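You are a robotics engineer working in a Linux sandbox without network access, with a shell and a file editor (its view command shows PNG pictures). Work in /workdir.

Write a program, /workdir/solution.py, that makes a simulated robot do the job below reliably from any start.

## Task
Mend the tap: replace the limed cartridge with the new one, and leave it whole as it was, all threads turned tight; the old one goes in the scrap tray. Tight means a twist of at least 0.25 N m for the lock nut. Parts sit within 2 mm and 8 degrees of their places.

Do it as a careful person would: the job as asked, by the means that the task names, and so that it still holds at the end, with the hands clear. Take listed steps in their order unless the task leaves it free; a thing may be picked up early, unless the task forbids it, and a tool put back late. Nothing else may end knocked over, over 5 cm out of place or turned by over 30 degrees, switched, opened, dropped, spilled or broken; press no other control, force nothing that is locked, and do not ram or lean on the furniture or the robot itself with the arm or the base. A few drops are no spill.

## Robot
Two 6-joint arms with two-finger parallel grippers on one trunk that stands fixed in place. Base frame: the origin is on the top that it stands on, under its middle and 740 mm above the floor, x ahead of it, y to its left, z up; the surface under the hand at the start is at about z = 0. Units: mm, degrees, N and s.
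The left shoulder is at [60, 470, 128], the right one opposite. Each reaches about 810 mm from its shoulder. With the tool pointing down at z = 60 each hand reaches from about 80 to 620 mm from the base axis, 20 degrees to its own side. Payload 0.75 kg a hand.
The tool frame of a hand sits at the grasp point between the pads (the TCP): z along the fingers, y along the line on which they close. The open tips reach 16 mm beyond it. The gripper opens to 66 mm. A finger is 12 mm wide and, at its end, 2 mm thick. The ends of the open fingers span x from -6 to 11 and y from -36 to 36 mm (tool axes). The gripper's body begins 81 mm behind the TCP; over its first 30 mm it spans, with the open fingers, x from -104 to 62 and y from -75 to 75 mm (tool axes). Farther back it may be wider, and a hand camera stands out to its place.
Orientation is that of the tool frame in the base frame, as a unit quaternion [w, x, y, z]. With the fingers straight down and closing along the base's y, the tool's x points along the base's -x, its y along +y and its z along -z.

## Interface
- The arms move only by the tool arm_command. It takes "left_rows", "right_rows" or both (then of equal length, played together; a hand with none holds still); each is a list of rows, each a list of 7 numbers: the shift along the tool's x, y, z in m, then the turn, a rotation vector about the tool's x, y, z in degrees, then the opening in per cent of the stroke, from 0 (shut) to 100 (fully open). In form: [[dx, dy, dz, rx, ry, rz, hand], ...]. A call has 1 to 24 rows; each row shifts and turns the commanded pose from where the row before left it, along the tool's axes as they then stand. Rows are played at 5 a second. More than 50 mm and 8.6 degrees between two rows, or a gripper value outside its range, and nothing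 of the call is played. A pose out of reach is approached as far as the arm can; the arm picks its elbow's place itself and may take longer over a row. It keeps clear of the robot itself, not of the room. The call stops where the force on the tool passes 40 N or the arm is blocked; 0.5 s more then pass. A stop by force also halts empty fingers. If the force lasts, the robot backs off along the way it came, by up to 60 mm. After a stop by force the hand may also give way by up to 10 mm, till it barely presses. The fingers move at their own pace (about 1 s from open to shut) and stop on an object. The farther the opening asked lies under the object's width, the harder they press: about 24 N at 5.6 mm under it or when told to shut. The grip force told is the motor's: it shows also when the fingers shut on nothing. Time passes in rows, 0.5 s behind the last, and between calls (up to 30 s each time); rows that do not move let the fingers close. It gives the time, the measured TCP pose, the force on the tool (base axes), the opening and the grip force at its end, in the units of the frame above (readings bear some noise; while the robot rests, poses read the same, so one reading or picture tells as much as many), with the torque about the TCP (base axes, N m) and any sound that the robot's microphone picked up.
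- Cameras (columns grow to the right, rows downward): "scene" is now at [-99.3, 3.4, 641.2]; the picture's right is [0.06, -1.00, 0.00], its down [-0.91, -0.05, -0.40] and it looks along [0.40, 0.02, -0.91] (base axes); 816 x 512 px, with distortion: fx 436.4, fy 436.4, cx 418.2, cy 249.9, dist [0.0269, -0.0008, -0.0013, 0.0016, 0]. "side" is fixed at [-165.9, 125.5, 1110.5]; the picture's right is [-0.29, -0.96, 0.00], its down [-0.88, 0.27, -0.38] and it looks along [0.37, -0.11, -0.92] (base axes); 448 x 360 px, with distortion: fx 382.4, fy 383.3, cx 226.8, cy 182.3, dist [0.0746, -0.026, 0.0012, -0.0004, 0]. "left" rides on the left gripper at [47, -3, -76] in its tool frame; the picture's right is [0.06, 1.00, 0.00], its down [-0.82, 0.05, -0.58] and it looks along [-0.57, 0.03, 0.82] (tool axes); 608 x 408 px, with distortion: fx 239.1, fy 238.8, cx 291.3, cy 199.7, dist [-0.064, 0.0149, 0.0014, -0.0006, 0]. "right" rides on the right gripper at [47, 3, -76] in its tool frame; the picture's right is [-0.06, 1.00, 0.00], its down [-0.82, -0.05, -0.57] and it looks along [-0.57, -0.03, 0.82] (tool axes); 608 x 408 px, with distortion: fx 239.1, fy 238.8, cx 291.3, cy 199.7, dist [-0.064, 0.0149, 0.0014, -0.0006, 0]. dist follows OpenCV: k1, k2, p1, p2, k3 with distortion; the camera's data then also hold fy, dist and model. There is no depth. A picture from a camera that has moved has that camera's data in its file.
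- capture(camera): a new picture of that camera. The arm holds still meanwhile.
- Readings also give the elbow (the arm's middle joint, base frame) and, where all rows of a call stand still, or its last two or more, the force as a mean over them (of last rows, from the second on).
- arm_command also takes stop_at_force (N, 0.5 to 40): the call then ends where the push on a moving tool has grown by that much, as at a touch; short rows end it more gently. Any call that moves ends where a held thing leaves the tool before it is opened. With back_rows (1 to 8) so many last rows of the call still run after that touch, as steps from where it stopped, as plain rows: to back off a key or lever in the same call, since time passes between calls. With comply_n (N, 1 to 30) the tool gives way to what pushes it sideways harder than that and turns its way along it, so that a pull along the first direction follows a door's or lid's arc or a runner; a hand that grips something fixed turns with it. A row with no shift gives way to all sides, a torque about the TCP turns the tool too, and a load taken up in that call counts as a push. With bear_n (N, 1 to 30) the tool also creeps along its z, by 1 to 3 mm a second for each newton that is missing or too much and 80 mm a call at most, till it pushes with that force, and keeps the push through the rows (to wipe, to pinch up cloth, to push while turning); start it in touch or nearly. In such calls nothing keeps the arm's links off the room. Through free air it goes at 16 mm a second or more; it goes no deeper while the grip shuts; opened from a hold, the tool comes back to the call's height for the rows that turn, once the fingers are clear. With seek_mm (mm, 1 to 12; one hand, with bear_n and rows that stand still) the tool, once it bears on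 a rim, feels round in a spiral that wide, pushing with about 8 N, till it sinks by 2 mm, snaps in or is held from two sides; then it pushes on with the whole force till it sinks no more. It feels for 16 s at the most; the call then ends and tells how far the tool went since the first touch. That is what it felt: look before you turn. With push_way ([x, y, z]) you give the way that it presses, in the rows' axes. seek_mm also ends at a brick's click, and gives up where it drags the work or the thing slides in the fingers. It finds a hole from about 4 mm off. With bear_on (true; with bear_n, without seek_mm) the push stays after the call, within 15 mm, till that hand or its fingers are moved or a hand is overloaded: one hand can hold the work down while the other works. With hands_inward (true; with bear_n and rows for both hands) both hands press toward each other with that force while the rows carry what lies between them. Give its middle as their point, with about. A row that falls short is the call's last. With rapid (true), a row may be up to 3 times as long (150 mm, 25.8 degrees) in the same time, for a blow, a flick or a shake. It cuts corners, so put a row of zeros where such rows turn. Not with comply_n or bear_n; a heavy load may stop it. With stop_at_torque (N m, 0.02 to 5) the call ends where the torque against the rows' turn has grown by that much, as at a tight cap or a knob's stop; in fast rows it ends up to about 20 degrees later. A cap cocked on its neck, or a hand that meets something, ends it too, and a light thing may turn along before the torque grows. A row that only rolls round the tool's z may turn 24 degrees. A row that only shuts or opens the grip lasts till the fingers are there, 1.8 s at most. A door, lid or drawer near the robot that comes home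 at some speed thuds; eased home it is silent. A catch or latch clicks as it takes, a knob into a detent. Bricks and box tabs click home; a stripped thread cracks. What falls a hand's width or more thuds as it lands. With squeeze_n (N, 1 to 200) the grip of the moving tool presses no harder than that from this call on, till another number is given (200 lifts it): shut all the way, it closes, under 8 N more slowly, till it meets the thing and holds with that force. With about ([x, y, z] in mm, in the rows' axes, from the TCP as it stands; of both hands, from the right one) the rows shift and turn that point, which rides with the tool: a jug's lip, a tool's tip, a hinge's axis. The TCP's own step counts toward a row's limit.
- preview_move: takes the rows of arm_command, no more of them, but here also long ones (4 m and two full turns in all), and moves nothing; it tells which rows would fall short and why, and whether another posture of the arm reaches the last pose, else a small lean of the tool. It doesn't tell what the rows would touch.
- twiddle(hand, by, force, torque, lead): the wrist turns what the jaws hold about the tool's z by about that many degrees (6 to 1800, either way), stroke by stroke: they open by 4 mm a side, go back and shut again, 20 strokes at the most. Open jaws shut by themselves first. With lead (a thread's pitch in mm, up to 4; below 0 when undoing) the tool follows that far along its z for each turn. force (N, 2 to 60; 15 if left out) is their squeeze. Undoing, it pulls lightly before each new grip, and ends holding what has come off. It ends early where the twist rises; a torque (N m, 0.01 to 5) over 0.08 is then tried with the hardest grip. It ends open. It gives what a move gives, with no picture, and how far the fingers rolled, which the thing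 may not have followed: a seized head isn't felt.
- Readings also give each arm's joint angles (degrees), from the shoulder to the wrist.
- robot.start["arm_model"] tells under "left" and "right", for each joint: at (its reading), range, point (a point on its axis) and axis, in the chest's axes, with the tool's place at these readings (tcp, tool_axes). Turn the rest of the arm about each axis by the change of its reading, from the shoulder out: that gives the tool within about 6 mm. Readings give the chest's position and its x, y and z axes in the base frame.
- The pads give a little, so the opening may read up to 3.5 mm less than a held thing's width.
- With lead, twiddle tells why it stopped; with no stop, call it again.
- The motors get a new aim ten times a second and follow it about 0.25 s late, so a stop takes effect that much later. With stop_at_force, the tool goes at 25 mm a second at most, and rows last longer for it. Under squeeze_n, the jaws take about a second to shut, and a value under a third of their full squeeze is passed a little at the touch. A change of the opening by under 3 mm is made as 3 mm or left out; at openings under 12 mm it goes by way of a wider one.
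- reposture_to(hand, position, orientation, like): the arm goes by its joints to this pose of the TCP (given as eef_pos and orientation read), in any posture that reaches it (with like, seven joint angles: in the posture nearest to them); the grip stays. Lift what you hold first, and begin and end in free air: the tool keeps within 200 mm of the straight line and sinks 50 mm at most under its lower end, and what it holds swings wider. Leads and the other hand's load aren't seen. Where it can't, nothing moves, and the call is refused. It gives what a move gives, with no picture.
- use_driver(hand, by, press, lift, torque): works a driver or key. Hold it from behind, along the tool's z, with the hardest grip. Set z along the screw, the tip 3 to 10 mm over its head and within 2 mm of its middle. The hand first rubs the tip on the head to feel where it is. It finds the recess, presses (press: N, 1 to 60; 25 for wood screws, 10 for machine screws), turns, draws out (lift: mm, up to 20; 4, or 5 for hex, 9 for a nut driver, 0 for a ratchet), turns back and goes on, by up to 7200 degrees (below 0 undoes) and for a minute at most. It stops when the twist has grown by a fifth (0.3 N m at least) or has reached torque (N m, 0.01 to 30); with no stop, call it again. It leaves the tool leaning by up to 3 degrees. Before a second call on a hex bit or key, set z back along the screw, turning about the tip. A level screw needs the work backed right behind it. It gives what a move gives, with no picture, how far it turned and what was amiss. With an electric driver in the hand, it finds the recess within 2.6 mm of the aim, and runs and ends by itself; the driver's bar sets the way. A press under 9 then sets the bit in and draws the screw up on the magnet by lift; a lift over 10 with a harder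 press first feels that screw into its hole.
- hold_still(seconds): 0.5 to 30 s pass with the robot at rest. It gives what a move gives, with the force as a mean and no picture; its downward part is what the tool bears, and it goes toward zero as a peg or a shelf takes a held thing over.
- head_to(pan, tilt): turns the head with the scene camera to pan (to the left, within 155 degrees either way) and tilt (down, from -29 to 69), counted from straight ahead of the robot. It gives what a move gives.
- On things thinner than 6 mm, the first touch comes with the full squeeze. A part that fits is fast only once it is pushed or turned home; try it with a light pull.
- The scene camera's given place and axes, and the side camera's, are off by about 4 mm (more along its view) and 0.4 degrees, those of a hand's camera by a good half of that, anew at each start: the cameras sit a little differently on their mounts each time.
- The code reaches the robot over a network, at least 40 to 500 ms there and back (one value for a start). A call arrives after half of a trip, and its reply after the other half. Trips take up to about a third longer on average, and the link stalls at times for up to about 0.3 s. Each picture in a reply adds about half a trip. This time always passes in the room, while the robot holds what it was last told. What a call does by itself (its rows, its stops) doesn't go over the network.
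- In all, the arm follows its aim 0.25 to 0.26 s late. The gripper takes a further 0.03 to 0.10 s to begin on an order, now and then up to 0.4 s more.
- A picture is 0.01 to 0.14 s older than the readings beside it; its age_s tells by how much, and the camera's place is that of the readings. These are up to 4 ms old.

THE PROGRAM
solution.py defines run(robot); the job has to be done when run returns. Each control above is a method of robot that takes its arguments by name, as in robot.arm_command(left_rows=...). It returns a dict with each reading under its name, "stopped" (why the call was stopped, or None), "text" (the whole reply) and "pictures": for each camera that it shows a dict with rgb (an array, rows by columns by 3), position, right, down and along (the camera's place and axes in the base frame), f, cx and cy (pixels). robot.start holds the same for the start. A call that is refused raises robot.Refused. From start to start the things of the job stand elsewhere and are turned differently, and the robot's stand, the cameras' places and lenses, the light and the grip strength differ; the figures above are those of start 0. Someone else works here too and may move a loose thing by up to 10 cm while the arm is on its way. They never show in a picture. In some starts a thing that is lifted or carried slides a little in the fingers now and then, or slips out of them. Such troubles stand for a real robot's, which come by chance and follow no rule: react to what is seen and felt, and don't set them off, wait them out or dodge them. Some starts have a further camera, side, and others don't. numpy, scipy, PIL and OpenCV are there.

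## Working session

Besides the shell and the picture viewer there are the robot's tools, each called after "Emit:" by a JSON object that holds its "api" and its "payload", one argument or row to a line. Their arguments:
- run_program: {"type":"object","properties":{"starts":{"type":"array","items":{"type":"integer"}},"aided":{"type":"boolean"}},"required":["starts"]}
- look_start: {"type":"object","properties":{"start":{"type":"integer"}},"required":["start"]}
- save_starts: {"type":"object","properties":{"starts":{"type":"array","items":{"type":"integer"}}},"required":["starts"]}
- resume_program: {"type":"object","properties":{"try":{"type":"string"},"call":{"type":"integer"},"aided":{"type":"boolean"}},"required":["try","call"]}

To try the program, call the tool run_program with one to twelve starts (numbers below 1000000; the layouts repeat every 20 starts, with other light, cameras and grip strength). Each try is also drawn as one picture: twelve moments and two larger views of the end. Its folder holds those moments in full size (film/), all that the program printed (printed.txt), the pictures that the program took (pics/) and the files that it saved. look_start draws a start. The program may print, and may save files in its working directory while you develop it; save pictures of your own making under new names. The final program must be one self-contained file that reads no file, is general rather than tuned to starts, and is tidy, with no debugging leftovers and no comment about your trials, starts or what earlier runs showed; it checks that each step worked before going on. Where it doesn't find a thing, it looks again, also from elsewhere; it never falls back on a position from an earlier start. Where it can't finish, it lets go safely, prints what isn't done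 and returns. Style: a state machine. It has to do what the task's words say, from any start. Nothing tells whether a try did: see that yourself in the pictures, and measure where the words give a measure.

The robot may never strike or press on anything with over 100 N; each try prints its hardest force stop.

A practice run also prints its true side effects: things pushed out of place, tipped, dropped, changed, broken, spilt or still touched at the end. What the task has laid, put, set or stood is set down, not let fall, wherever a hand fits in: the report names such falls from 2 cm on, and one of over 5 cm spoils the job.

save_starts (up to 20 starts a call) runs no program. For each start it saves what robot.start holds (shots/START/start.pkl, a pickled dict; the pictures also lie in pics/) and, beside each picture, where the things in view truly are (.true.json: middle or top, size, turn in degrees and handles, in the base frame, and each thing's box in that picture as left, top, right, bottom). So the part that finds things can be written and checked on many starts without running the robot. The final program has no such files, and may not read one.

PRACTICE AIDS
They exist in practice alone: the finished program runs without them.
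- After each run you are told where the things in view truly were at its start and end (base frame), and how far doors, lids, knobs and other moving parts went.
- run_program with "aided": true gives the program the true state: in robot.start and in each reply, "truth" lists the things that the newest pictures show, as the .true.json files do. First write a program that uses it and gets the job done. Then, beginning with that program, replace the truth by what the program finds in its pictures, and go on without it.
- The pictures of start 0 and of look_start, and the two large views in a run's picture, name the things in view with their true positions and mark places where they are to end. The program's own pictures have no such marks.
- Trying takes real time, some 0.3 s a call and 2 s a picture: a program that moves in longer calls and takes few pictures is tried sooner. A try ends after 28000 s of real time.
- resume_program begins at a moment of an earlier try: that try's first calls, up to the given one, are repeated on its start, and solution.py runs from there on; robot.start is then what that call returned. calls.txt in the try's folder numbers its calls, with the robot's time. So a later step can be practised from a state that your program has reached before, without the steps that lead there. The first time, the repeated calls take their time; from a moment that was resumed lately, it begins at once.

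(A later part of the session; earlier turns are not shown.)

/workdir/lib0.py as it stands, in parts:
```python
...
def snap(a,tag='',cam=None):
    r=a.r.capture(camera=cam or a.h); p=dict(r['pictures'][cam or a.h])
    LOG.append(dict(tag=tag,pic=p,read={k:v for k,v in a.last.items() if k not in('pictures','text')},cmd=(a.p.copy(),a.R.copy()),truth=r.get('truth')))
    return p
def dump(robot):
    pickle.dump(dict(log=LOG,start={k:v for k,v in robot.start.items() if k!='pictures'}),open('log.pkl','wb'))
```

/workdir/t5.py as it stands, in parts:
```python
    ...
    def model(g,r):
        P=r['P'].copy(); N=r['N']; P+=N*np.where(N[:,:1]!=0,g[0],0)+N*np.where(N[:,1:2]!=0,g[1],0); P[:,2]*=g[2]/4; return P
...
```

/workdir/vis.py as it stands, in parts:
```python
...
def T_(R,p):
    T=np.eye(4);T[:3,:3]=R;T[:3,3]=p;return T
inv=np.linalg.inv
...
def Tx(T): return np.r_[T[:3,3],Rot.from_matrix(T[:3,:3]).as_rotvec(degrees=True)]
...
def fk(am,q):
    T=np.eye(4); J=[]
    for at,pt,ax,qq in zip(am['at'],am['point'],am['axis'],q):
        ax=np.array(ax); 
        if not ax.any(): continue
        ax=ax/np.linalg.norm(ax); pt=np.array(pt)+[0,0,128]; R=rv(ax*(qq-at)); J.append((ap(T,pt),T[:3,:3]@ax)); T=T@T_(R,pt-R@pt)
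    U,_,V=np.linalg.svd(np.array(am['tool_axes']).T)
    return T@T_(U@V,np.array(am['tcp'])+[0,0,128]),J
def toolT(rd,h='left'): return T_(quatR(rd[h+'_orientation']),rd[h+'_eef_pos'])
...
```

```bash
cd /workdir; cat >> vis.py <<'EOF'
def ik(am,T,q0):
    q0=np.array(q0,float); idx=[0,1,3,4,5,6]
    def f(x):
        q=q0.copy(); q[idx]=x; e=Tx(inv(T)@fk(am,q)[0]); e[3:]*=5; return e
    return least_squares(f,q0[idx]).x
EOF
cat > t7.py <<'EOF'
from vis import *
rec,am=pickle.load(open('runs/004_start12/rec.pkl','rb')); am=am['left']
for tag,p,R,r in rec[:-1]:
    T=toolT(r); q=r['left_joint angles']; qm=ik(am,T,q); qc=ik(am,T_(R,p),q)
    print(tag,(p-[238,120,200]).astype(int),(T[:3,3]-[238,120,200]).round(1),qm-qc,r['left_force'])
print([l for l in rec[-1][3]['text'].split('\n') if not l.startswith(('right','chest'))],rec[-1][3].keys())
EOF
python3 t7.py | tr -s ' '
```

```text
c [ 0 0 30] [-1.3 3.8 26.3] [ 0.21 -0.39 1.22 -0.57 -0.22 0.08] [-1.1, 4.8, -2.8]
c [0 0 0] [0.4 0.3 2. ] [ 0.21 -0.15 -0.19 -0.56 0.18 0.25] [0.7, -0.9, 2.1]
hold [0 0 0] [0.4 0.6 1.1] [ 0.19 -0.19 0.04 -0.56 -0.01 0.23] [0.3, -0.3, 2.7]
hold [0 0 0] [0.4 0.7 0.8] [ 0.21 -0.13 0.02 -0.62 0.06 0.25] [0.5, -1.4, 2.3]
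hold [0 0 0] [0.2 0.6 0.7] [ 0.25 -0.13 0.04 -0.62 0.04 0.29] [0.5, -0.9, 1.7]
ax0 [2 0 0] [ 0.5 0.6 -1.3] [ 0.39 -0.12 0.4 -0.46 -0.14 0.42] [-1.4, 2.3, -0.6]
ax0 [4 0 0] [ 1.1 0.7 -2.6] [ 0.64 -0.04 0.55 -0.62 -0.05 0.8 ] [-2.6, 4.6, -1.0]
ax0 [6 0 0] [ 3.1 1.2 -3.2] [ 0.61 -0.12 0.77 -0.62 -0.2 0.88] [-2.8, 4.2, -2.1]
ax0 [8 0 0] [ 5.3 1.1 -2.8] [ 0.59 -0.09 0.66 -0.62 -0.12 0.74] [-4.0, 5.2, -1.9]
ax0 [10 0 0] [ 7.6 0.8 -2.4] [ 0.57 -0.02 0.49 -0.62 -0.02 0.72] [-3.4, 5.5, -2.4]
ax0 [12 0 0] [ 9.1 0. -1.9] [ 0.68 0.06 0.29 -0.63 0.1 0.83] [-3.3, 4.2, -1.3]
ax0 [10 0 0] [ 9.2 -0.1 -1.8] [ 0.4 0.2 0.08 -0.57 0.06 0.55] [-0.3, 0.5, -0.7]
ax0 [8 0 0] [ 9.3 -0.3 -1.8] [ 0.14 0.42 -0.22 -0.57 0.14 0.29] [1.0, -1.6, 0.5]
ax0 [6 0 0] [ 9.2 -0.3 -2.2] [-0.1 0.6 -0.37 -0.57 0.12 0.05] [2.1, -3.0, 2.0]
ax0 [4 0 0] [ 7.6 -0.3 -3.2] [-0.1 0.79 -0.43 -0.68 0.19 0.06] [4.1, -3.5, 1.4]
ax0 [2 0 0] [ 6. -0.1 -4.7] [-0.19 0.91 -0.3 -0.63 0.1 -0.04] [3.3, -4.5, 2.6]
ax0 [0 0 0] [ 4.1 0.5 -5.7] [-0.25 1. -0.23 -0.63 0.19 0.03] [3.6, -4.9, 1.4]
ax0 [-2 0 0] [ 2.5 0.1 -5.5] [-0.28 1.1 -0.39 -0.62 0.26 -0. ] [4.1, -5.3, 1.2]
ax0 [-4 0 0] [-0.1 0. -5.9] [-0.2 1.07 -0.27 -0.62 0.18 0.08] [3.6, -5.7, 1.9]
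ax0 [-6 0 0] [-2. -0.2 -5.9] [-0.2 1.11 -0.33 -0.61 0.19 -0.04] [3.9, -5.8, 1.6]
ax0 [-8 0 0] [-3.9 -0.6 -5.8] [-0.19 1.19 -0.44 -0.61 0.23 -0.03] [3.6, -4.8, 1.5]
ax0 [-10 0 0] [-5.6 0.1 -5.6] [-0.28 1.09 -0.34 -0.6 0.24 -0.12] [3.4, -6.3, 2.0]
ax0 [-12 0 0] [-7.2 0.2 -5.3] [-0.34 1.1 -0.41 -0.6 0.29 -0.18] [3.5, -5.6, 0.2]
ax0 [-10 0 0] [-7.2 0. -5.4] [-0.01 0.94 -0.18 -0.7 0.18 0.16] [1.0, -2.5, 1.1]
ax0 [-8 0 0] [-7.2 0.1 -5.3] [ 0.25 0.75 0.04 -0.7 0.14 0.41] [1.0, -1.3, 0.0]
ax0 [-6 0 0] [-7.1 0.1 -5.3] [ 0.5 0.59 0.25 -0.7 0.09 0.67] [-0.7, -0.9, 0.1]
ax0 [-4 0 0] [-5.6 0.8 -5.2] [ 0.5 0.35 0.54 -0.66 -0.07 0.66] [-1.1, 1.4, -1.4]
ax0 [-2 0 0] [-4.3 1.4 -4.3] [ 0.55 0.17 0.6 -0.66 0.05 0.71] [-2.1, 2.8, -2.3]
ax0 [0 0 0] [-2.2 1.6 -3.4] [ 0.52 -0.04 0.71 -0.67 -0.1 0.68] [-2.8, 3.8, -2.1]
ax1 [0 2 0] [-1.6 1.9 -3.2] [ 0.56 0.3 0.23 -0.67 0.04 0.72] [-1.6, 0.7, -0.9]
ax1 [0 4 0] [-1.3 1.9 -3.2] [ 0.65 0.67 -0.25 -0.67 0.15 0.81] [0.1, -2.4, 1.2]
ax1 [0 6 0] [-1.1 3. -5. ] [ 0.69 1.03 -0.38 -0.67 0.17 0.85] [1.5, -6.1, 1.6]
ax1 [0 8 0] [-0.9 5. -5.9] [ 0.64 1.17 -0.38 -0.62 0.18 0.8 ] [2.1, -6.8, 2.2]
ax1 [ 0 10 0] [-1.3 7.3 -5. ] [ 0.7 0.96 -0.28 -0.67 0.13 0.87] [2.2, -4.9, 0.9]
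ax1 [ 0 12 0] [-0.8 9.2 -5.1] [ 0.68 1.09 -0.42 -0.73 0.24 0.85] [1.7, -6.8, 1.1]
ax1 [ 0 10 0] [-0.8 9.3 -5.1] [ 0.53 0.73 0.04 -0.73 0.14 0.7 ] [0.7, -1.6, -0.6]
ax1 [0 8 0] [-0.7 9.3 -5. ] [ 0.35 0.34 0.53 -0.68 -0.05 0.52] [-1.4, 1.8, -1.8]
ax1 [0 6 0] [ 0.2 8.4 -2.8] [ 0.16 0.02 0.51 -0.67 0.02 0.44] [-2.1, 5.1, -2.3]
ax1 [0 4 0] [ 0.8 6.9 -2. ] [ 0.02 -0.09 0.51 -0.62 0.04 0.29] [-2.4, 5.3, -2.0]
ax1 [0 2 0] [ 1.1 6. -2.2] [-0.09 -0.25 0.75 -0.62 -0.05 0.06] [-0.5, 5.5, -1.9]
ax1 [0 0 0] [ 2.2 3.5 -2.5] [-0.2 -0.07 0.57 -0.62 -0.05 0.07] [-2.3, 5.7, -1.3]
ax1 [ 0 -2 0] [ 2.2 1.7 -1.9] [-0.22 -0.11 0.51 -0.62 0.06 0.05] [-1.4, 5.4, -1.8]
ax1 [ 0 -4 0] [ 1.3 -0.4 -2.7] [-0.09 -0.16 0.74 -0.62 -0.11 0.18] [-1.7, 5.1, -2.4]
ax1 [ 0 -6 0] [ 1.1 -1.9 -2.5] [-0.07 -0.2 0.75 -0.67 0.01 0.09] [-2.2, 5.7, -1.8]
ax1 [ 0 -8 0] [ 1.9 -4.2 -2.1] [-0.18 -0.16 0.61 -0.62 0. 0.09] [-1.4, 5.4, -1.5]
ax1 [ 0 -10 0] [ 1.7 -6.2 -2.7] [-0.15 -0.17 0.75 -0.61 -0.11 -0. ] [-2.5, 4.8, -1.7]
ax1 [ 0 -12 0] [ 1.7 -8.5 -2.6] [-0.13 -0.12 0.66 -0.61 -0.08 0.02] [-1.9, 5.2, -1.5]
ax1 [ 0 -10 0] [ 1.7 -8.6 -2.5] [-0. 0.25 0.15 -0.61 0.07 0.15] [-0.4, 2.3, 0.0]
ax1 [ 0 -8 0] [ 1.7 -8.6 -2.6] [ 0.13 0.6 -0.3 -0.61 0.17 0.28] [0.9, -3.2, 1.6]
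ax1 [ 0 -6 0] [ 1.3 -7.9 -4.3] [ 0.31 0.95 -0.44 -0.71 0.16 0.47] [1.8, -4.8, 1.4]
ax1 [ 0 -4 0] [ 0.7 -6.1 -5.6] [ 0.4 1.12 -0.42 -0.71 0.22 0.56] [1.8, -5.2, 1.3]
ax1 [ 0 -2 0] [-0.1 -5. -5.6] [ 0.57 1.21 -0.52 -0.71 0.24 0.73] [2.3, -6.1, 1.4]
ax1 [0 0 0] [-0.7 -3. -5.8] [ 0.65 1.16 -0.41 -0.71 0.18 0.81] [2.8, -5.7, 0.8]
ax2 [0 0 2] [-1. -2. -5.7] [ 0.6 1.08 0.05 -0.66 -0.06 0.76] [0.3, -3.9, -1.4]
ax2 [0 0 4] [-1.2 -0.6 -5.4] [ 0.51 1.12 0.34 -0.61 0.03 0.66] [-0.3, -1.8, -2.3]
ax2 [0 0 6] [-1.6 -0.1 -4.3] [ 0.55 1.07 0.58 -0.66 -0.06 0.71] [0.2, -0.5, -1.4]
ax2 [0 0 8] [-1.3 -0.2 -1.3] [ 0.52 1.09 0.36 -0.66 0.14 0.67] [-0.4, 0.0, -3.3]
ax2 [ 0 0 10] [-1.5 0.5 -0.3] [ 0.53 1.02 0.64 -0.71 0.03 0.67] [0.3, -0.4, -3.1]
ax2 [ 0 0 12] [-1.3 0.3 2. ] [ 0.49 0.99 0.63 -0.66 -0.02 0.63] [0.4, -1.3, -3.5]
ax2 [ 0 0 10] [-1.2 0.2 2.3] [ 0.45 0.93 0.26 -0.61 0.3 0.59] [-1.1, 0.4, -1.9]
ax2 [0 0 8] [-0.9 -0.7 2.3] [ 0.53 0.89 -0.07 -0.71 0.36 0.67] [0.2, -1.7, 0.1]
ax2 [0 0 6] [ 0. -2.2 2. ] [ 0.51 0.87 -0.38 -0.72 0.17 0.66] [2.1, -5.6, 1.2]
ax2 [0 0 4] [ 0.2 -2.3 1. ] [ 0.49 0.9 -0.6 -0.72 0.37 0.64] [1.6, -5.1, 1.3]
ax2 [0 0 2] [-0.3 -1.8 -2. ] [ 0.52 0.78 -0.26 -0.72 0.15 0.68] [2.7, -5.0, 2.0]
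ax2 [0 0 0] [ 0. -2.3 -2.2] [ 0.54 0.77 -0.59 -0.77 0.33 0.7 ] [1.9, -4.1, 1.3]
ax2 [ 0 0 -2] [-0.1 -1.6 -5.7] [ 0.48 0.77 -0.3 -0.72 0.2 0.65] [2.2, -4.8, 1.2]
ax2 [ 0 0 -4] [ 0.2 -2.1 -6.2] [ 0.42 0.72 -0.52 -0.62 0.27 0.59] [3.0, -3.8, 1.8]
ax2 [ 0 0 -6] [ 0. -1.7 -8.3] [ 0.42 0.64 -0.4 -0.62 0.22 0.59] [1.4, -3.6, 1.5]
ax2 [ 0 0 -8] [ 0.3 -2. -9.5] [ 0.38 0.63 -0.54 -0.57 0.27 0.54] [1.2, -4.4, 1.4]
ax2 [ 0 0 -10] [ 0.3 -1.6 -12.3] [ 0.35 0.58 -0.32 -0.57 0.1 0.52] [1.5, -2.9, 2.5]
ax2 [ 0 0 -12] [ 0.1 -1.3 -14.7] [ 0.36 0.52 -0.17 -0.57 0.01 0.53] [1.5, -3.9, 2.4]
ax2 [ 0 0 -10] [ -0.2 -0.7 -14.7] [ 0.38 0.67 0.02 -0.62 0.03 0.56] [0.2, -1.2, -0.5]
ax2 [ 0 0 -8] [ -0.7 0.3 -14.5] [ 0.44 0.63 0.43 -0.72 -0.13 0.62] [-0.6, 0.6, -1.9]
ax2 [ 0 0 -6] [ -0.9 0.9 -13.2] [ 0.4 0.62 0.58 -0.67 -0.12 0.58] [-1.2, 1.9, -2.0]
ax2 [ 0 0 -4] [ -0.9 1.3 -12. ] [ 0.35 0.66 0.68 -0.62 -0.11 0.52] [-1.1, 1.1, -2.5]
ax2 [ 0 0 -2] [ -1. 1.3 -10.1] [ 0.36 0.64 0.72 -0.62 -0.13 0.52] [-0.5, 1.1, -2.8]
ax2 [0 0 0] [-0.6 0.8 -6.8] [ 0.36 0.63 0.48 -0.67 -0.04 0.53] [-0.2, 1.8, -2.9]
up [ 0 0 40] [-0.4 0.6 30.9] [ 0.32 0.62 0.94 -0.61 -0.33 0.64] [-0.2, 0.9, -1.9]
dn [0 0 0] [ 0.9 -1.8 -1.6] [ 0.31 0.72 -0.64 -0.62 0.38 0.58] [-0.1, -4.3, 0.7]
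up [ 0 0 40] [-0.3 0.5 31.9] [ 0.34 0.54 0.84 -0.67 -0.31 0.65] [-0.9, 0.5, -2.6]
dn [0 0 0] [ 0.3 -0.9 -2.3] [ 0.38 0.66 -0.42 -0.72 0.43 0.66] [2.0, -3.9, 1.2]
up [ 0 0 40] [-0.4 0.9 30.8] [ 0.33 0.63 0.94 -0.66 -0.24 0.64] [-0.5, 0.4, -2.3]
dn [0 0 0] [ 0.5 -1.1 -1.7] [ 0.35 0.63 -0.5 -0.67 0.44 0.62] [2.0, -3.8, 1.0]
up [ 0 0 40] [-0.4 0.9 31.6] [ 0.31 0.57 0.87 -0.61 -0.21 0.62] [-1.0, 0.7, -2.2]
dn [0 0 0] [ 0.8 -1.2 -2.2] [ 0.29 0.61 -0.38 -0.62 0.23 0.44] [1.3, -4.2, 1.3]
up [ 0 0 40] [-0.4 1.1 30.2] [ 0.29 0.52 1.2 -0.62 -0.49 0.49] [-1.4, -0.1, -1.9]
dn [0 0 0] [ 1. -2. -1.4] [ 0.34 0.65 -0.59 -0.67 0.24 0.5 ] [0.0, -2.8, 1.9]
up [ 0 0 40] [-0.1 0.7 33.2] [ 0.31 0.54 0.6 -0.67 -0.06 0.5 ] [-0.6, 1.8, -2.9]
dn [0 0 0] [ 0.7 -1.4 -2. ] [ 0.34 0.53 -0.32 -0.67 0.09 0.5 ] [2.4, -3.9, 1.5]
up [ 0 0 40] [ 0.1 0.6 33.6] [ 0.29 0.58 0.47 -0.67 0.03 0.59] [-1.2, 2.2, -3.3]
dn [0 0 0] [ 0.9 -1.1 -1.1] [ 0.29 0.49 -0.43 -0.67 0.25 0.45] [1.3, -2.9, 2.5]
up [ 0 0 40] [-0.1 0.9 34.2] [ 0.27 0.44 0.54 -0.62 -0.01 0.57] [-1.1, 2.5, -4.2]
dn [0 0 0] [ 1. -1.3 -1.6] [ 0.27 0.47 -0.31 -0.62 0.04 0.42] [1.2, -2.7, 1.8]
up [ 0 0 40] [ 0.1 1.4 32.8] [ 0.23 0.43 0.83 -0.67 -0.18 0.54] [-0.9, 3.1, -3.3]
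dn [0 0 0] [ 0.8 -1. -1.6] [ 0.3 0.47 -0.31 -0.67 0.15 0.46] [1.1, -2.0, 1.2]
up [ 0 0 40] [ 0. 1.1 33.5] [ 0.24 0.41 0.72 -0.62 -0.15 0.43] [-1.7, 2.3, -2.9]
dn [0 0 0] [ 1. -1.2 -0.6] [ 0.26 0.44 -0.46 -0.62 0.22 0.41] [0.5, -3.3, 1.2]
r [0 0 0] [ 0.4 -0.5 -2. ] [ 0.22 0.41 -0.16 -0.47 0.14 0.66] [0.8, -1.8, 1.0]
r [0 0 0] [ 0.4 0.7 -2. ] [ 0.24 0.49 -0.25 -0.67 0.58 -0.29] [-1.3, 2.1, -2.0]
r [0 0 0] [ 0.7 0. -2.4] [ 0.2 0.38 -0.04 -0.58 0.09 0.73] [0.4, 0.1, -0.5]
r [0 0 0] [ 0.2 0.5 -2.4] [ 0.26 0.44 -0.12 -0.62 0.39 -0.5 ] [-2.1, 1.7, -1.2]
r [0 0 0] [ 0.5 -0.1 -2.4] [ 0.16 0.43 -0.11 -0.44 0.18 0.6 ] [-0.3, 0.1, 1.0]
r [0 0 0] [ 0.5 0.3 -2.5] [ 0.26 0.4 -0.04 -0.67 0.2 -0.39] [-0.1, -0.1, -0.7]
['time: 131.7', 'left_eef_pos: [282.2, -21.3, 198.5]', 'left_orientation: [0.001, 0.0, 1.0, 0.009]', 'left_force: [-1.6, 3.0, 0.8]', 'left_moment: [-0.01, -0.02, -0.07]', 'left_gripper_width: 65.9', 'left_grip_force: 0.1', 'left_joint angles: [65.9, 51.0, 0.0, 13.9, -0.5, 116.0, 65.6]', 'left_elbow: [170.9, 223.1, 271.0]', 'left hand out of reach, approached as far as the arm can: row 4 (row 4: the arm is stretched; short by 5.0 mm and 0.0 degrees)', "left joints allow a turn about the tool's z of: [240.0, -110.0]", 'head pan, tilt: [-6.8, 64.2]'] dict_keys(['stopped', 'text', 'time', 'left_eef_pos', 'left_orientation', 'left_force', 'left_moment', 'left_gripper_width', 'left_grip_force', 'left_joint angles', 'left_elbow', 'left hand out of reach, approached as far as the arm can', 'right_eef_pos', 'right_orientation', 'right_force', 'right_moment', 'right_gripper_width', 'right_grip_force', 'right_joint angles', 'right_elbow', "left joints allow a turn about the tool's z of", 'chest position', 'chest axes', 'head pan, tilt'])
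```

```bash
cd /workdir; cat > t8.py <<'EOF'
from vis import *
import matplotlib
EOF
python3 t8.py 2>&1 | tail -1; cat > t8.py <<'EOF'
from vis import *
def data(items,am):
    E=[];TA=[]
    for p,R,r in items:
        T=toolT(r); q=r['left_joint angles']; qm=ik(am,T,q); qc=ik(am,T_(R,p),q); _,J=fk(am,q)
        F=np.array(r['left_force']);M=np.array(r['left_moment'])
        TA.append([ax@(np.cross((T[:3,3]-pt)/1000,F)+M) for pt,ax in J]); E.append(qm-qc)
    return np.array(E),np.array(TA)
rec,am=pickle.load(open('runs/004_start12/rec.pkl','rb')); am=am['left']
sets=[data([x[1:] for x in rec[:-1]],am)]
for run in('003_start12','003_start3'):
    D=pickle.load(open(f'runs/{run}/log.pkl','rb')); sets.append(data([(*l['cmd'],l['read']) for l in D['log']],D['start']['arm_model']['left']))
im=np.full((900,1800,3),255,np.uint8)
for k,(E,TA) in enumerate(sets):
  for j in range(6):
    c=np.polyfit(TA[:,j],E[:,j],1); print(k,j,c,np.std(E[:,j]-np.polyval(c,TA[:,j])).round(2),np.percentile(TA[:,j],[3,97]),np.percentile(E[:,j],[3,97]))
EOF
python3 t8.py
```

```text
ModuleNotFoundError: No module named 'matplotlib'
0 0 [0.61 0.27] 0.21 [-0.42  0.52] [-0.25  0.68]
0 1 [0.01 0.53] 0.42 [-0.71  1.17] [-0.19  1.15]
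0 2 [0.33 0.14] 0.23 [-1.98  1.88] [-0.59  0.94]
0 3 [-0.07 -0.64] 0.05 [-0.22  0.27] [-0.72 -0.56]
0 4 [-0.13  0.06] 0.15 [-1.29  1.17] [-0.24  0.39]
0 5 [4.07 0.38] 0.14 [-0.11  0.1 ] [-0.18  0.85]
1 0 [0.09 0.19] 0.26 [-0.47  0.41] [-0.17  0.68]
1 1 [0.19 0.25] 0.41 [-0.68  1.12] [-0.19  1.11]
1 2 [0.27 0.22] 0.28 [-1.86  1.94] [-0.42  0.95]
1 3 [ 0.23 -0.48] 0.23 [-0.25  0.17] [-0.88 -0.05]
1 4 [-0.01 -0.04] 0.16 [-1.25  1.18] [-0.32  0.29]
1 5 [2.31 0.03] 0.24 [-0.11  0.07] [-0.39  0.61]
2 0 [0.15 0.03] 0.21 [-0.51  0.51] [-0.3   0.39]
2 1 [0.18 0.41] 0.67 [-0.49  1.56] [-0.46  1.52]
2 2 [0.21 0.12] 0.59 [-2.19  2.45] [-1.28  1.14]
2 3 [ 0.12 -0.09] 0.14 [-0.21  0.25] [-0.29  0.21]
2 4 [-0.07 -0.09] 0.36 [-1.69  1.52] [-0.6   0.63]
2 5 [ 1.62 -0.05] 0.15 [-0.1   0.08] [-0.36  0.36]
```

```bash
cd /workdir; cat > t8.py <<'EOF'
from vis import *
def data(items,am,mode):
    E=[];TA=[]
    for p,R,r in items:
        T=toolT(r); q=r['left_joint angles']; qm=ik(am,T,q); qc=ik(am,T_(R,p),q); _,J=fk(am,q)
        F=np.array(r['left_force']);M=np.array(r['left_moment'])
        at=J[4][0] if mode else T[:3,3]
        TA.append([ax@(np.cross((at-pt)/1000,F)+M) for pt,ax in J]); E.append(qm-qc)
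    return np.array(E),np.array(TA)
rec,am=pickle.load(open('runs/004_start12/rec.pkl','rb')); am=am['left']
sets=[data([x[1:] for x in rec[:-1]],am,1)]
for run in('003_start12','003_start3'):
    D=pickle.load(open(f'runs/{run}/log.pkl','rb')); sets.append(data([(*l['cmd'],l['read']) for l in D['log']],D['start']['arm_model']['left'],1))
for k,(E,TA) in enumerate(sets):
  for j in range(6):
    c=np.polyfit(TA[:,j],E[:,j],1); print(k,j,c,np.std(E[:,j]-np.polyval(c,TA[:,j])).round(2),np.percentile(TA[:,j],[3,97]),np.percentile(E[:,j],[3,97]))
E,TA=sets[0]
for i in range(5,50,2): print(E[i],TA[i],rec[i][3]['left_moment'])
EOF
python3 t8.py
```

```text
0 0 [0.61 0.27] 0.21 [-0.41  0.51] [-0.25  0.68]
0 1 [0.54 0.36] 0.17 [-0.96  1.45] [-0.19  1.15]
0 2 [0.74 0.05] 0.23 [-0.76  0.92] [-0.59  0.94]
0 3 [-0.24 -0.64] 0.05 [-0.04  0.06] [-0.72 -0.56]
0 4 [1.44 0.07] 0.16 [-0.08  0.09] [-0.24  0.39]
0 5 [4.07 0.38] 0.14 [-0.11  0.1 ] [-0.18  0.85]
1 0 [0.33 0.2 ] 0.25 [-0.42  0.41] [-0.17  0.68]
1 1 [0.42 0.18] 0.29 [-0.81  1.34] [-0.19  1.11]
1 2 [0.66 0.19] 0.2 [-0.74  0.92] [-0.42  0.95]
1 3 [-0.38 -0.49] 0.23 [-0.08  0.05] [-0.88 -0.05]
1 4 [ 1.35 -0.03] 0.14 [-0.08  0.08] [-0.32  0.29]
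1 5 [2.29 0.03] 0.24 [-0.11  0.07] [-0.39  0.61]
2 0 [0.19 0.03] 0.21 [-0.37  0.51] [-0.3   0.39]
2 1 [0.64 0.11] 0.44 [-0.81  1.68] [-0.46  1.52]
2 2 [0.53 0.04] 0.59 [-0.78  1.04] [-1.28  1.14]
2 3 [ 0.5  -0.08] 0.14 [-0.07  0.07] [-0.29  0.21]
2 4 [ 0.75 -0.08] 0.36 [-0.11  0.1 ] [-0.6   0.63]
2 5 [ 1.64 -0.05] 0.15 [-0.1   0.08] [-0.36  0.36]
[ 0.39 -0.12  0.4  -0.46 -0.14  0.42] [ 0.11 -0.53  0.19  0.03 -0.04 -0.02] [-0.05, 0.01, -0.02]
[ 0.61 -0.12  0.77 -0.62 -0.2   0.88] [ 0.13 -0.51  0.75  0.05  0.01  0.1 ] [-0.01, 0.04, 0.1]
[ 0.57 -0.02  0.49 -0.62 -0.02  0.72] [ 0.06 -0.85  0.79  0.05 -0.06  0.12] [-0.08, 0.01, 0.12]
[ 0.4   0.2   0.08 -0.57  0.06  0.55] [ 0.01  0.16  0.26  0.05  0.04 -0.  ] [0.01, 0.06, 0.0]
[-0.1   0.6  -0.37 -0.57  0.12  0.05] [-0.11  0.26 -0.59  0.02  0.08 -0.07] [0.06, 0.06, -0.07]
[-0.19  0.91 -0.3  -0.63  0.1  -0.04] [-0.27  0.48 -0.86  0.05  0.04 -0.07] [0.01, 0.07, -0.07]
[-0.28  1.1  -0.39 -0.62  0.26 -0.  ] [-0.41  1.34 -0.45  0.03  0.06 -0.09] [0.04, 0.06, -0.09]
[-0.2   1.11 -0.33 -0.61  0.19 -0.04] [-0.31  1.26 -0.6   0.03  0.05 -0.05] [0.03, 0.05, -0.05]
[-0.28  1.09 -0.34 -0.6   0.24 -0.12] [-0.06  1.16 -0.73  0.04  0.04 -0.06] [0.02, 0.06, -0.06]
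[-0.01  0.94 -0.18 -0.7   0.18  0.16] [ 0.08  0.34 -0.34  0.04  0.05 -0.01] [0.03, 0.06, -0.01]
[ 0.5   0.59  0.25 -0.7   0.09  0.67] [ 0.31  0.1  -0.04  0.03  0.    0.09] [-0.01, 0.02, 0.09]
[ 0.55  0.17  0.6  -0.66  0.05  0.71] [ 0.19 -0.05  0.73  0.02 -0.04  0.06] [-0.04, 0.0, 0.06]
[ 0.56  0.3   0.23 -0.67  0.04  0.72] [0.34 0.02 0.33 0.02 0.03 0.1 ] [0.02, 0.02, 0.1]
[ 0.69  1.03 -0.38 -0.67  0.17  0.85] [ 0.47  1.   -0.64  0.03 -0.01  0.08] [-0.02, 0.02, 0.08]
[ 0.7   0.96 -0.28 -0.67  0.13  0.87] [ 0.02  1.1  -0.39  0.03  0.01  0.08] [0.0, 0.03, 0.08]
[ 0.53  0.73  0.04 -0.73  0.14  0.7 ] [0.02 0.73 0.17 0.05 0.04 0.02] [0.01, 0.06, 0.02]
[ 0.16  0.02  0.51 -0.67  0.02  0.44] [-0.14 -0.59  0.81  0.05 -0.01 -0.04] [-0.03, 0.04, -0.04]
[-0.09 -0.25  0.75 -0.62 -0.05  0.06] [-0.74 -0.63  0.7   0.01  0.01 -0.07] [0.0, 0.02, -0.07]
[-0.22 -0.11  0.51 -0.62  0.06  0.05] [-0.4  -0.83  0.58  0.05 -0.07 -0.08] [-0.09, 0.02, -0.08]
[-0.07 -0.2   0.75 -0.67  0.01  0.09] [-0.13 -0.96  0.63  0.03 -0.04 -0.11] [-0.05, 0.02, -0.11]
[-0.15 -0.17  0.75 -0.61 -0.11 -0.  ] [ 0.12 -0.82  0.57 -0.01 -0.05 -0.08] [-0.04, -0.02, -0.08]
[-0.    0.25  0.15 -0.61  0.07  0.15] [-0.23 -0.64  0.01  0.02 -0.04 -0.04] [-0.04, 0.0, -0.04]
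[ 0.31  0.95 -0.44 -0.71  0.16  0.47] [ 0.21  0.82 -0.5   0.    0.02 -0.  ] [0.02, 0.01, 0.0]
```

```bash
mkdir -p /workdir/src; cd /workdir; cat > src/a_geom.py <<'EOF'
import math

import cv2
import numpy as np
from scipy.ndimage import gaussian_filter1d, map_coordinates
from scipy.optimize import least_squares
from scipy.spatial.transform import Rotation

# ---------------------------------------------------------------- geometry (mm, degrees)

UP = np.array([0.0, 0.0, 1.0])
inv = np.linalg.inv
norm = np.linalg.norm


def rot(vector):
    """Rotation matrix of a rotation vector."""
    return cv2.Rodrigues(np.radians(np.asarray(vector, float)))[0]


def rotvec(matrix):
    return Rotation.from_matrix(matrix).as_rotvec(degrees=True)


def frame(position=(0, 0, 0), axes=None):
    pose = np.eye(4)
    pose[:3, 3] = position
    if axes is not None:
        pose[:3, :3] = axes
    return pose


def nudge(six):
    """The pose of a shift and a rotation vector."""
    return frame(six[:3], rot(six[3:6]))


def apply(pose, points):
    return np.asarray(points, float) @ pose[:3, :3].T + pose[:3, 3]


def squared_up(matrix):
    u, _, v = np.linalg.svd(matrix)
    return u @ v


def wrap(angle):
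    return (angle + 180.0) % 360.0 - 180.0


def heading(vector):
    return math.degrees(math.atan2(vector[1], vector[0]))


def unit(angle):
    return np.array([math.cos(math.radians(angle)), math.sin(math.radians(angle)), 0.0])


def pointing_down(position, yaw, lean=0.0):
    """Tool pose with the fingers down; at yaw 0 the hand camera is on the robot's side."""
    return frame(position, rot([0, 0, yaw]) @ np.diag([-1.0, 1.0, -1.0]) @ rot([0, lean, 0]))


def yaw_of(pose):
    return wrap(heading(pose[:3, 1]) - 90.0)


def shifted(pose, by):
    return frame(by) @ pose


def at_height(pose, z):
    return shifted(pose, [0, 0, z - pose[2, 3]])


def circle(radius, z, count=48):
    angle = np.linspace(0, 2 * np.pi, count, endpoint=False)
    return np.c_[radius * np.cos(angle), radius * np.sin(angle), np.full(count, float(z))]


class Kinematics:
    """The six joints of one arm, from the robot's arm model."""

    def __init__(self, model, chest):
        self.used = [i for i, axis in enumerate(model["axis"]) if any(axis)]
        self.at = np.array(model["at"])[self.used]
        self.limits = np.array(model["range"])[self.used]
        self.points = np.array(model["point"])[self.used] + chest
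        axes = np.array(model["axis"])[self.used]
        self.axes = axes / norm(axes, axis=1)[:, None]
        self.tool = frame(np.array(model["tcp"]) + chest, squared_up(np.array(model["tool_axes"]).T))
        self.shoulder = self.points[1]
        self.stretch = norm(self.points[2] - self.shoulder) + norm(self.points[4] - self.points[2])
        self.hand_length = norm(self.tool[:3, 3] - self.points[4])

    def chain(self, q):
        """The tool's pose, and each joint's place and axis."""
        pose, points, axes = np.eye(4), [], []
        for point, axis, angle in zip(self.points, self.axes, q - self.at):
            points.append(apply(pose, point))
            axes.append(pose[:3, :3] @ axis)
            turn = rot(axis * angle)
            pose = pose @ frame(point - turn @ point, turn)
        return pose @ self.tool, np.array(points), np.array(axes)

    def pose(self, q):
        return self.chain(q)[0]

    def linear(self, q, goal):
        """The Jacobian at q and what is left to the goal."""
        pose, points, axes = self.chain(q)
        jacobian = np.vstack([np.radians(np.cross(axes, pose[:3, 3] - points)).T, axes.T])
        return jacobian, np.r_[goal[:3, 3] - pose[:3, 3], rotvec(goal[:3, :3] @ pose[:3, :3].T)]

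    def solve(self, goal, q):
        """Joint angles near q that reach the goal, or None."""
        for _ in range(40):
            jacobian, left = self.linear(q, goal)
            if norm(left) < 0.005:
                inside = np.all(q > self.limits[:, 0] + 1) and np.all(q < self.limits[:, 1] - 1)
                return q if inside else None
            step = np.linalg.solve(jacobian.T @ jacobian + 1e-4 * np.eye(6), jacobian.T @ left)
            q = q + step * min(1.0, 20.0 / np.abs(step).max())
        return None
EOF
cat > src/b_view.py <<'EOF'


# ---------------------------------------------------------------- pictures


class View:
    """A picture with its lens and the camera's pose."""

    def __init__(self, picture, pose=None):
        self.lens = np.array([[picture["f"], 0, picture["cx"]],
                              [0, picture.get("fy", picture["f"]), picture["cy"]], [0, 0, 1.0]])
        self.dist = np.asarray(picture.get("dist", np.zeros(5)), float)
        told = squared_up(np.c_[picture["right"], picture["down"], picture["along"]])
        self.pose = frame(picture["position"], told) if pose is None else pose
        rgb = np.asarray(picture["rgb"], np.float32)
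        self.height, self.width = rgb.shape[:2]
        self.rgb = rgb / self._cast(rgb)
        self.red, self.green, self.blue = (np.ascontiguousarray(self.rgb[..., i]) for i in range(3))
        self.grey = self.rgb.mean(2)
        self.blueness = (self.blue - self.red) / (self.blue + self.red + 20)

    @staticmethod
    def _cast(rgb):
        """The colour of the grey table, scaled to a mean of one."""
        pixels = rgb[::4, ::4].reshape(-1, 3)
        level = pixels.mean(1, keepdims=True)
        tints = (pixels / (level + 1))[(level[:, 0] > 45) & (level[:, 0] < 235)]
        cast = np.ones(3, np.float32)
        for width in (0.3, 0.15, 0.08):
            near = tints[np.abs(tints - cast).max(1) < width]
            if len(near) > 200:
                cast = np.median(near, 0)
        return cast / cast.mean()

    def project(self, points, pose=None):
        pose = self.pose if pose is None else pose
        local = (np.asarray(points, float) - pose[:3, 3]) @ pose[:3, :3]
        depth = np.maximum(local[..., 2], 1.0)
        x, y = np.clip(local[..., 0] / depth, -3, 3), np.clip(local[..., 1] / depth, -3, 3)
        k1, k2, p1, p2, k3 = self.dist
        r = x * x + y * y
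        scale = 1 + r * (k1 + r * (k2 + r * k3))
        u = x * scale + 2 * p1 * x * y + p2 * (r + 2 * x * x)
        v = y * scale + p1 * (r + 2 * y * y) + 2 * p2 * x * y
        return np.stack([self.lens[0, 0] * u + self.lens[0, 2], self.lens[1, 1] * v + self.lens[1, 2]], -1)

    def rays(self, pixels):
        flat = cv2.undistortPointsIter(np.asarray(pixels, float).reshape(-1, 1, 2), self.lens, self.dist,
                                       None, None, (3, 30, 1e-8))[:, 0]
        rays = np.c_[flat, np.ones(len(flat))] @ self.pose[:3, :3].T
        return rays / norm(rays, axis=1)[:, None]

    def on_level(self, pixels, z):
        """Where the pixels' rays meet the level z."""
        rays, eye = self.rays(pixels), self.pose[:3, 3]
        return eye + rays * ((z - eye[2]) / np.minimum(rays[:, 2], -1e-3))[:, None]

    def inside(self, pixels, margin=4):
        u, v = pixels[..., 0], pixels[..., 1]
        return (u > margin) & (v > margin) & (u < self.width - 1 - margin) & (v < self.height - 1 - margin)


def sample(image, pixels):
    return map_coordinates(image, [pixels[..., 1], pixels[..., 0]], order=1, mode="nearest")


def blurred(image, sigma):
    return cv2.GaussianBlur(np.asarray(image, np.float32), (0, 0), sigma)


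PLATE_HALF = (50.0, 65.0)
PLATE_TOP = 5.0


def plate_outline(eye, count=30):
    """Points on the plate's outline as seen from the eye, with outward normals (tap's frame)."""
    points, normals = [], []
    for axis, side in ((0, 1), (0, -1), (1, 1), (1, -1)):
        edge, normal = np.zeros((count, 3)), np.zeros((count, 3))
        edge[:, axis] = side * PLATE_HALF[axis]
        edge[:, 1 - axis] = np.linspace(-1, 1, count) * (PLATE_HALF[1 - axis] - 4)
        edge[:, 2] = 0.0 if side * eye[axis] > PLATE_HALF[axis] else PLATE_TOP
        normal[:, axis] = side
        points.append(edge)
        normals.append(normal)
    return np.vstack(points), np.vstack(normals)


def plate_edges(view, camera, reach):
    """Look across the expected outline for the step from blue to table: (points, pixels, normals)."""
    points, normals = plate_outline(camera[:3, 3])
    start = view.project(points, camera)
    along = view.project(points + np.cross(normals, UP), camera) - start
    across = np.c_[along[:, 1], -along[:, 0]] / (norm(along, axis=1)[:, None] + 1e-9)
    across *= np.sign(((view.project(points + normals, camera) - start) * across).sum(1))[:, None]
    steps = np.arange(-reach - 4, reach + 4.01, 0.25)
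    line = start[:, None] + steps[None, :, None] * across[:, None]
    rise = gaussian_filter1d(np.sqrt(sample(view.red, line) + 10), 3, axis=1, order=1)
    blue = gaussian_filter1d(sample(view.blueness, line), 2, axis=1)
    score = rise * (np.roll(blue, 10, 1) > 0.15) * (np.roll(blue, -10, 1) < 0.1)
    score[:, :16] = score[:, -16:] = 0
    row, k = np.arange(len(start)), score.argmax(1).clip(16, len(steps) - 17)
    before, peak, after = rise[row, k - 1], rise[row, k], rise[row, k + 1]
    offset = steps[k] + 0.25 * (before - after) / (2 * (before - 2 * peak + after) - 1e-9)
    pixels = start + offset[:, None] * across
    good = (score[row, k] > 0.04) & (peak >= before) & (peak >= after) & view.inside(pixels)
    return points[good], pixels[good], across[good]


def edge_errors(view, camera, edges):
    points, pixels, across = edges
    return ((view.project(points, camera) - pixels) * across).sum(1)


def track_plate(view, camera, search):
    """The plate's edges, found within `search` pixels of where the camera (tap's frame) expects them."""
    points, normals = plate_outline(camera[:3, 3])
    blue = blurred(view.blueness > 0.15, 1.5)
    inner, outer = view.project(points - 4 * normals, camera), view.project(points + 4 * normals, camera)
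    span = np.arange(-search, search + 1, 2.0)
    shifts = np.stack(np.meshgrid(span, span), -1).reshape(-1, 1, 2)
    best = shifts[(sample(blue, inner + shifts) - sample(blue, outer + shifts)).sum(1).argmax(), 0]
    centre = view.project([0.0, 0.0, 0.0], camera)
    seen = View.on_level(_Placed(view, camera), centre + best, 0.0)[0]
    camera = shifted(camera, -seen)
    change = np.zeros(6)
    for reach in (8, 4, 2):
        edges = plate_edges(view, nudge(change) @ camera, reach)
        if len(edges[0]) < 15:
            return None
        change = least_squares(lambda x: np.r_[edge_errors(view, nudge(x) @ camera, edges), x[:3] / 10, x[3:] / 3],
                               change, loss="cauchy", f_scale=0.5).x
    camera = nudge(change) @ camera
    good = np.abs(edge_errors(view, camera, edges)) < 0.8
    return (tuple(part[good] for part in edges), camera) if good.sum() >= 25 else None


def _Placed(view, camera):
    import copy
    v = copy.copy(view); v.pose = camera
    return v
EOF
cat > src/c_hand.py <<'EOF'


# ---------------------------------------------------------------- one arm

STROKE = 66.0
FRICTION_PLAY = np.array([0.40, 0.60, 0.48, 0.45, 0.15, 0.42])   # command lead that a joint needs to move
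JOINT_GIVE = np.array([0.72, 0.72, 0.72, 5.7, 1.45, 5.7])        # degrees for each N m
CAMERA_MOUNT = {"left": nudge([47.0, -2.7, -75.65, -28.1, -26.48, 83.59]),
                "right": nudge([47.0, 2.75, -75.1, -26.93, -28.55, 90.2])}


class Trouble(Exception):
    """A step that did not work."""


class Hand:
    """An arm that is told true poses: it makes up for joint offsets and friction."""

    def __init__(self, robot, side):
        self.robot, self.side = robot, side
        self.arm = Kinematics(robot.start["arm_model"][side], np.array(robot.start["chest position"]))
        self.offsets = np.zeros(6)
        self.mount = CAMERA_MOUNT[side]
        self.read(robot.start)
        self.lead = np.zeros(6)
        self.opening = min(STROKE, self.width + 0.5)

    def read(self, reply):
        def value(name):
            return np.array(reply[f"{self.side}_{name}"], float)

        self.reply = reply
        w, x, y, z = value("orientation")
        told = frame(value("eef_pos"), Rotation.from_quat([x, y, z, w]).as_matrix())
        angles = value("joint angles")[self.arm.used]
        jacobian, left = self.arm.linear(angles, told)
        weight = np.array([8.0, 8, 8, 20, 20, 20])
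        self.q = angles + np.linalg.lstsq(np.vstack([jacobian * weight[:, None], 25 * np.eye(6)]),
                                          np.r_[left * weight, np.zeros(6)], rcond=None)[0]
        self.force, self.moment = value("force"), value("moment")
        self.width, self.squeeze = float(value("gripper_width")), float(value("grip_force"))

    @property
    def pose(self):
        return self.arm.pose(self.q + self.offsets)

    @property
    def position(self):
        return self.pose[:3, 3]

    def felt_lead(self):
        """How far each joint's command lies ahead of the joint, from the motors' torque."""
        _, points, axes = self.arm.chain(self.q)
        torque = (axes * (np.cross((points[4] - points) / 1000, self.force) + self.moment)).sum(1)
        return -JOINT_GIVE * torque

    def look(self):
        view = View(self.robot.capture(camera=self.side)["pictures"][self.side], self.pose @ self.mount)
        view.q = self.q
        return view

    def joints_for(self, goal):
        """Joint readings for a true pose, with the wrist's roll in its range; None if out of reach."""
        q = self.q + self.offsets
        swing = wrap(heading(goal[:3, 3] - self.arm.shoulder) - heading(self.position - self.arm.shoulder))
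        turn = wrap(yaw_of(goal) - yaw_of(self.pose))
        q[0] += swing * np.sign(self.arm.axes[0, 2])
        q[5] = wrap(q[5] + (turn - swing) * np.sign(self.arm.axes[5, 2]))
        q = self.arm.solve(goal, q)
        return None if q is None or q[2] < 14 else q - self.offsets

    def path(self, goals, step):
        """Joint readings along straight lines through the goals."""
        q, pose, path = self.q, self.pose, []
        for goal in goals:
            end = self.joints_for(goal)
            if end is None:
                raise Trouble("a place is out of reach")
            shift = goal[:3, 3] - pose[:3, 3]
            count = max(1, math.ceil(norm(shift) / step), math.ceil(np.abs(end - q).max() / 6.0))
            for i in range(1, count + 1):
                between = q + (end - q) * i / count
                axes = self.arm.pose(between + self.offsets)[:3, :3]
                straight = self.arm.solve(frame(pose[:3, 3] + shift * i / count, axes), between + self.offsets)
                path.append(between if straight is None else straight - self.offsets)
            q, pose = end, goal
        return path

    def commands(self, path, share=1.0):
        """The path with each joint's command led by its friction, in the way that it moves."""
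        lead, mark, commands = self.lead.copy(), self.q.copy(), []
        for q in path:
            moves = np.abs(q - mark) > 0.04
            lead[moves] = (np.sign(q - mark) * FRICTION_PLAY * share)[moves]
            mark[moves] = q[moves]
            commands.append(q + lead)
        return commands

    def play(self, commands, rest=0, **options):
        """Play joint commands as rows. Returns why it stopped, if it did."""
        aim, rows, reached = self.q + self.lead, [], []
        for command in commands:
            parts = 1
            while True:
                poses = [self.arm.pose(aim + (command - aim) * i / parts) for i in range(parts + 1)]
                steps = [inv(a) @ b for a, b in zip(poses, poses[1:])]
                if all(norm(s[:3, 3]) < 49 and norm(rotvec(s[:3, :3])) < 8.5 for s in steps):
                    break
                parts += 1
            for i, s in enumerate(steps):
                rows.append([*(s[:3, 3] / 1000), *rotvec(s[:3, :3])])
                reached.append(aim + (command - aim) * (i + 1) / parts)
            aim = command
        rows += [[0.0] * 6] * rest
        reached += [aim] * rest
        for first in range(0, len(rows), 24):
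            stopped = self.send(rows[first:first + 24], **options)
            if stopped:
                return stopped
            if not options.keys() & {"bear_n", "comply_n"}:
                self.lead = reached[first:first + 24][-1] - self.q
        return None

    def send(self, rows, **options):
        rows = [[*map(float, row), float(100 * self.opening / STROKE)] for row in rows]
        self.read(self.robot.arm_command(**{f"{self.side}_rows": rows}, **options))
        self.lead = self.felt_lead()
        short = [name for name in self.reply if "out of reach" in name]
        return self.reply["stopped"] or (short[0] if short else None)

    def glide(self, *goals, step=30.0, rest=0, **options):
        """Go through the goals in free air."""
        self.lead = np.clip(self.lead, -FRICTION_PLAY, FRICTION_PLAY)
        stopped = self.play(self.commands(self.path(goals, step)), rest, **options)
        self.lead = np.clip(self.lead, -FRICTION_PLAY, FRICTION_PLAY)
        return stopped

    def miss(self, goal):
        """What is left to the goal: across, in height, and in degrees."""
        _, left = self.arm.linear(self.q + self.offsets, goal)
        return norm(left[:2]), abs(left[2]), norm(left[3:])

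    def settle(self, goal, across=0.5, height=1.5, degrees=0.5, tries=6):
        """Creep to the goal in small corrections."""
        for _ in range(tries):
            if np.all(np.array(self.miss(goal)) < (across, height, degrees)):
                return True
            self.glide(goal, rest=1)
        return bool(np.all(np.array(self.miss(goal)) < (across, height, degrees)))

    def grip(self, opening, squeeze=200, rest=2):
        self.opening = opening
        lead, q = self.lead + 0, self.q
        self.send([[0.0] * 6] * rest, squeeze_n=squeeze)
        self.lead = lead + q - self.q
EOF
cat > dev.py <<'EOF'
"""development helpers: logging, checkpoints"""
import os,pickle,glob,numpy as np
for f in sorted(glob.glob('/workdir/src/*.py')): exec(compile(open(f).read(),f,'exec'))
np.set_printoptions(suppress=True,linewidth=220,precision=2)
_out=None
def log(*a):
    global _out
    if _out is None: _out=open('out.txt','w')
    print(*a,file=_out,flush=True)
class Spy:
    def __init__(s,r,n=0): s.r=r; s.n=n; s.start=r.start; s.Refused=r.Refused; s.views=[]; s.truth={}
    def __getattr__(s,k):
        f=getattr(s.r,k)
        def g(**a):
            s.n+=1; r=f(**a)
            for t in r.get('truth') or []: s.truth[t['name']]=t
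            return r
        return g
USUAL=('stopped','text','time','truth','pictures','chest position','chest axes','head pan, tilt','arm_model')
def show(h,tag='',org=(0,0,0)):
    T=h.pose; ex={k:v for k,v in h.reply.items() if k not in USUAL and not k.startswith(('left_','right_')) and 'joints allow' not in k}
    log(f"[{h.robot.n}] {tag} p={(T[:3,3]-org).round(1)} tilt={np.degrees(T[:2,2]).round(1)} yaw={yaw_of(T):.1f} F={h.force.round(0)} Mz={h.moment[2]} w={h.width} g={h.squeeze}",h.reply['stopped'] or '',ex or '')
def snap(h,tag):
    r=h.robot.capture(camera=h.side); pic=r['pictures'][h.side]
    v=View(pic,h.pose@h.mount); v.q=h.q
    pickle.dump(dict(pic=pic,pose=v.pose,tool=h.pose,q=h.q,width=h.width,truth=r.get('truth')),open(f'snap_{tag}.pkl','wb')); cv2.imwrite(f'snap_{tag}.png',pic['rgb'][:,:,::-1])
    return v
def save(name,spy,**st):
    hs=[v for v in st.values() if isinstance(v,Hand)]
    for h in hs: h.robot=None
    pickle.dump((spy.n,st),open(f'ck_{name}.pkl','wb')); log('CHECKPOINT',name,'call',spy.n)
    for h in hs: h.robot=spy
def load(path,robot):
    n,st=pickle.load(open(path,'rb')); spy=Spy(robot,n)
    for v in st.values():
        if isinstance(v,Hand): v.robot=spy
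    return spy,st
def calibrate(h,obs,tap):
    base=CAMERA_MOUNT[h.side]
    def f(x):
        Ti=inv(frame([x[12],x[13],0],rot([0,0,x[14]])))
        return np.concatenate([edge_errors(v,Ti@h.arm.pose(v.q+x[:6])@base@nudge(x[6:12]),e) for v,e in obs]+[x[:6]/2,x[6:9]/2,x[9:12]/.25,(x[12:14]-tap[:2,3])/4,[x[14]/1]])
    s=least_squares(f,np.r_[h.offsets,np.zeros(6),tap[:2,3],0],loss='soft_l1',f_scale=.3); x=s.x
    h.offsets=x[:6]; h.mount=base@nudge(x[6:12]); log('calib',x,np.median(abs(s.fun)))
    return frame([x[12],x[13],0],rot([0,0,x[14]]))
def survey(h,tap):
    obs=[]
    for yaw,z,back,lean in ((0,200,0,0),(-45,185,50,-15),(-90,185,0,0),(-135,185,50,-15),(-180,185,0,0),(-180,215,-20,5)):
        G=pointing_down(tap[:3,3]+[0,0,z]-back*unit(yaw),yaw,lean)
        if h.joints_for(G) is None: log('skip',yaw); continue
        h.glide(G,rest=2); v=snap(h,f'cal{len(obs)}'); r=track_plate(v,inv(tap)@v.pose,30)
        log(yaw,h.miss(G),r and len(r[0][0]))
        if r: obs.append((v,r[0]))
    return calibrate(h,obs,tap)
def check(h,tap,tag):
    v=snap(h,tag); C=inv(tap)@v.pose; r=track_plate(v,C,10)
    if r is None: log('   no plate'); return
    e=r[0]; s=least_squares(lambda x:edge_errors(v,nudge([x[0],x[1],x[2],0,0,x[3]])@C,e),np.zeros(4),loss='soft_l1',f_scale=.3)
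    log('   plate says hand is off by',s.x,len(e[0]),np.median(abs(s.fun)).round(2))
EOF
cat > solution.py <<'EOF'
import sys; sys.path.insert(0,'/workdir')
from dev import *
def run(robot):
    T={t['name']:t for t in robot.start['truth']}
    spy=Spy(robot); h=Hand(spy,'left'); c=T['dome cover']['centre']
    tap=frame([c[0],c[1],0]); tap=survey(h,tap); o=tap[:3,3]
    for yaw,z in ((-180,180),(-90,175),(-120,200),(-180,175)):
        G=tap@pointing_down([0,0,z],yaw); h.glide(G,rest=1); show(h,'glide',o)
        for i in range(5): h.glide(G,rest=1); show(h,'  corr',o)
        check(h,tap,f'c{yaw}')
    save('cal',spy,h=h,tap=tap)
    G=tap@pointing_down([0,0,138],-180); h.glide(G,step=5,rest=1); show(h,'down',o); check(h,tap,'lever_open')
    h.grip(0,rest=6); show(h,'shut',o); check(h,tap,'lever_shut')
    for i in range(10):
        h.play(h.commands(h.path([shifted(h.arm.pose(h.q+h.lead+h.offsets),[0,0,4])],4),0)[-1:],rest=1) if 0 else h.send([[0,0,-.005,0,0,0],[0]*6]); show(h,'pull',o)
    check(h,tap,'lever_up'); spy.capture(camera='scene')
    save('leverup',spy,h=h,tap=tap)
EOF
```

```text
(no output)
```

Emit:
{"api": "run_program", "payload": {
  "starts": [12],
  "aided": true
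}}

```text
start 12: the program ran to its end; ended at 62 s after 56 calls; force stops 0; side effects: mx lever is still touched; picture: runs/005_start12/film.png
truly, at the start (base frame, mm): cartridge middle [82.0, 215.0, 40.0], turned 89.0 degrees; dome cover middle [238.0, 120.0, 95.0], turned -90.0 degrees; tap lever middle [204.0, 120.0, 132.0], turned -90.0 degrees; scrap tray top [168.0, -110.0, 4.0], turned -97.0 degrees; toilet roll middle [418.0, -500.0, 49.0], turned -11.0 degrees; leaflet middle [507.0, 131.0, 133.0], turned -102.0 degrees; airer arm middle [498.0, -220.0, 6.0], turned 6.0 degrees
truly, at the end (base frame, mm): cartridge middle [82.0, 215.0, 40.0], turned 89.0 degrees; dome cover middle [238.0, 120.0, 95.0], turned -90.0 degrees; tap lever middle [202.0, 128.0, 170.0], turned -90.0 degrees; limed cartridge middle [238.0, 120.0, 93.0], turned -90.0 degrees; scrap tray top [168.0, -110.0, 4.0], turned -97.0 degrees; leaflet middle [507.0, 131.0, 133.0], turned -102.0 degrees; scrap tray middle [168.0, -110.0, 15.0], turned -97.0 degrees; toilet roll middle [418.0, -500.0, 49.0], turned -11.0 degrees; airer arm middle [498.0, -220.0, 6.0], turned 6.0 degrees
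```

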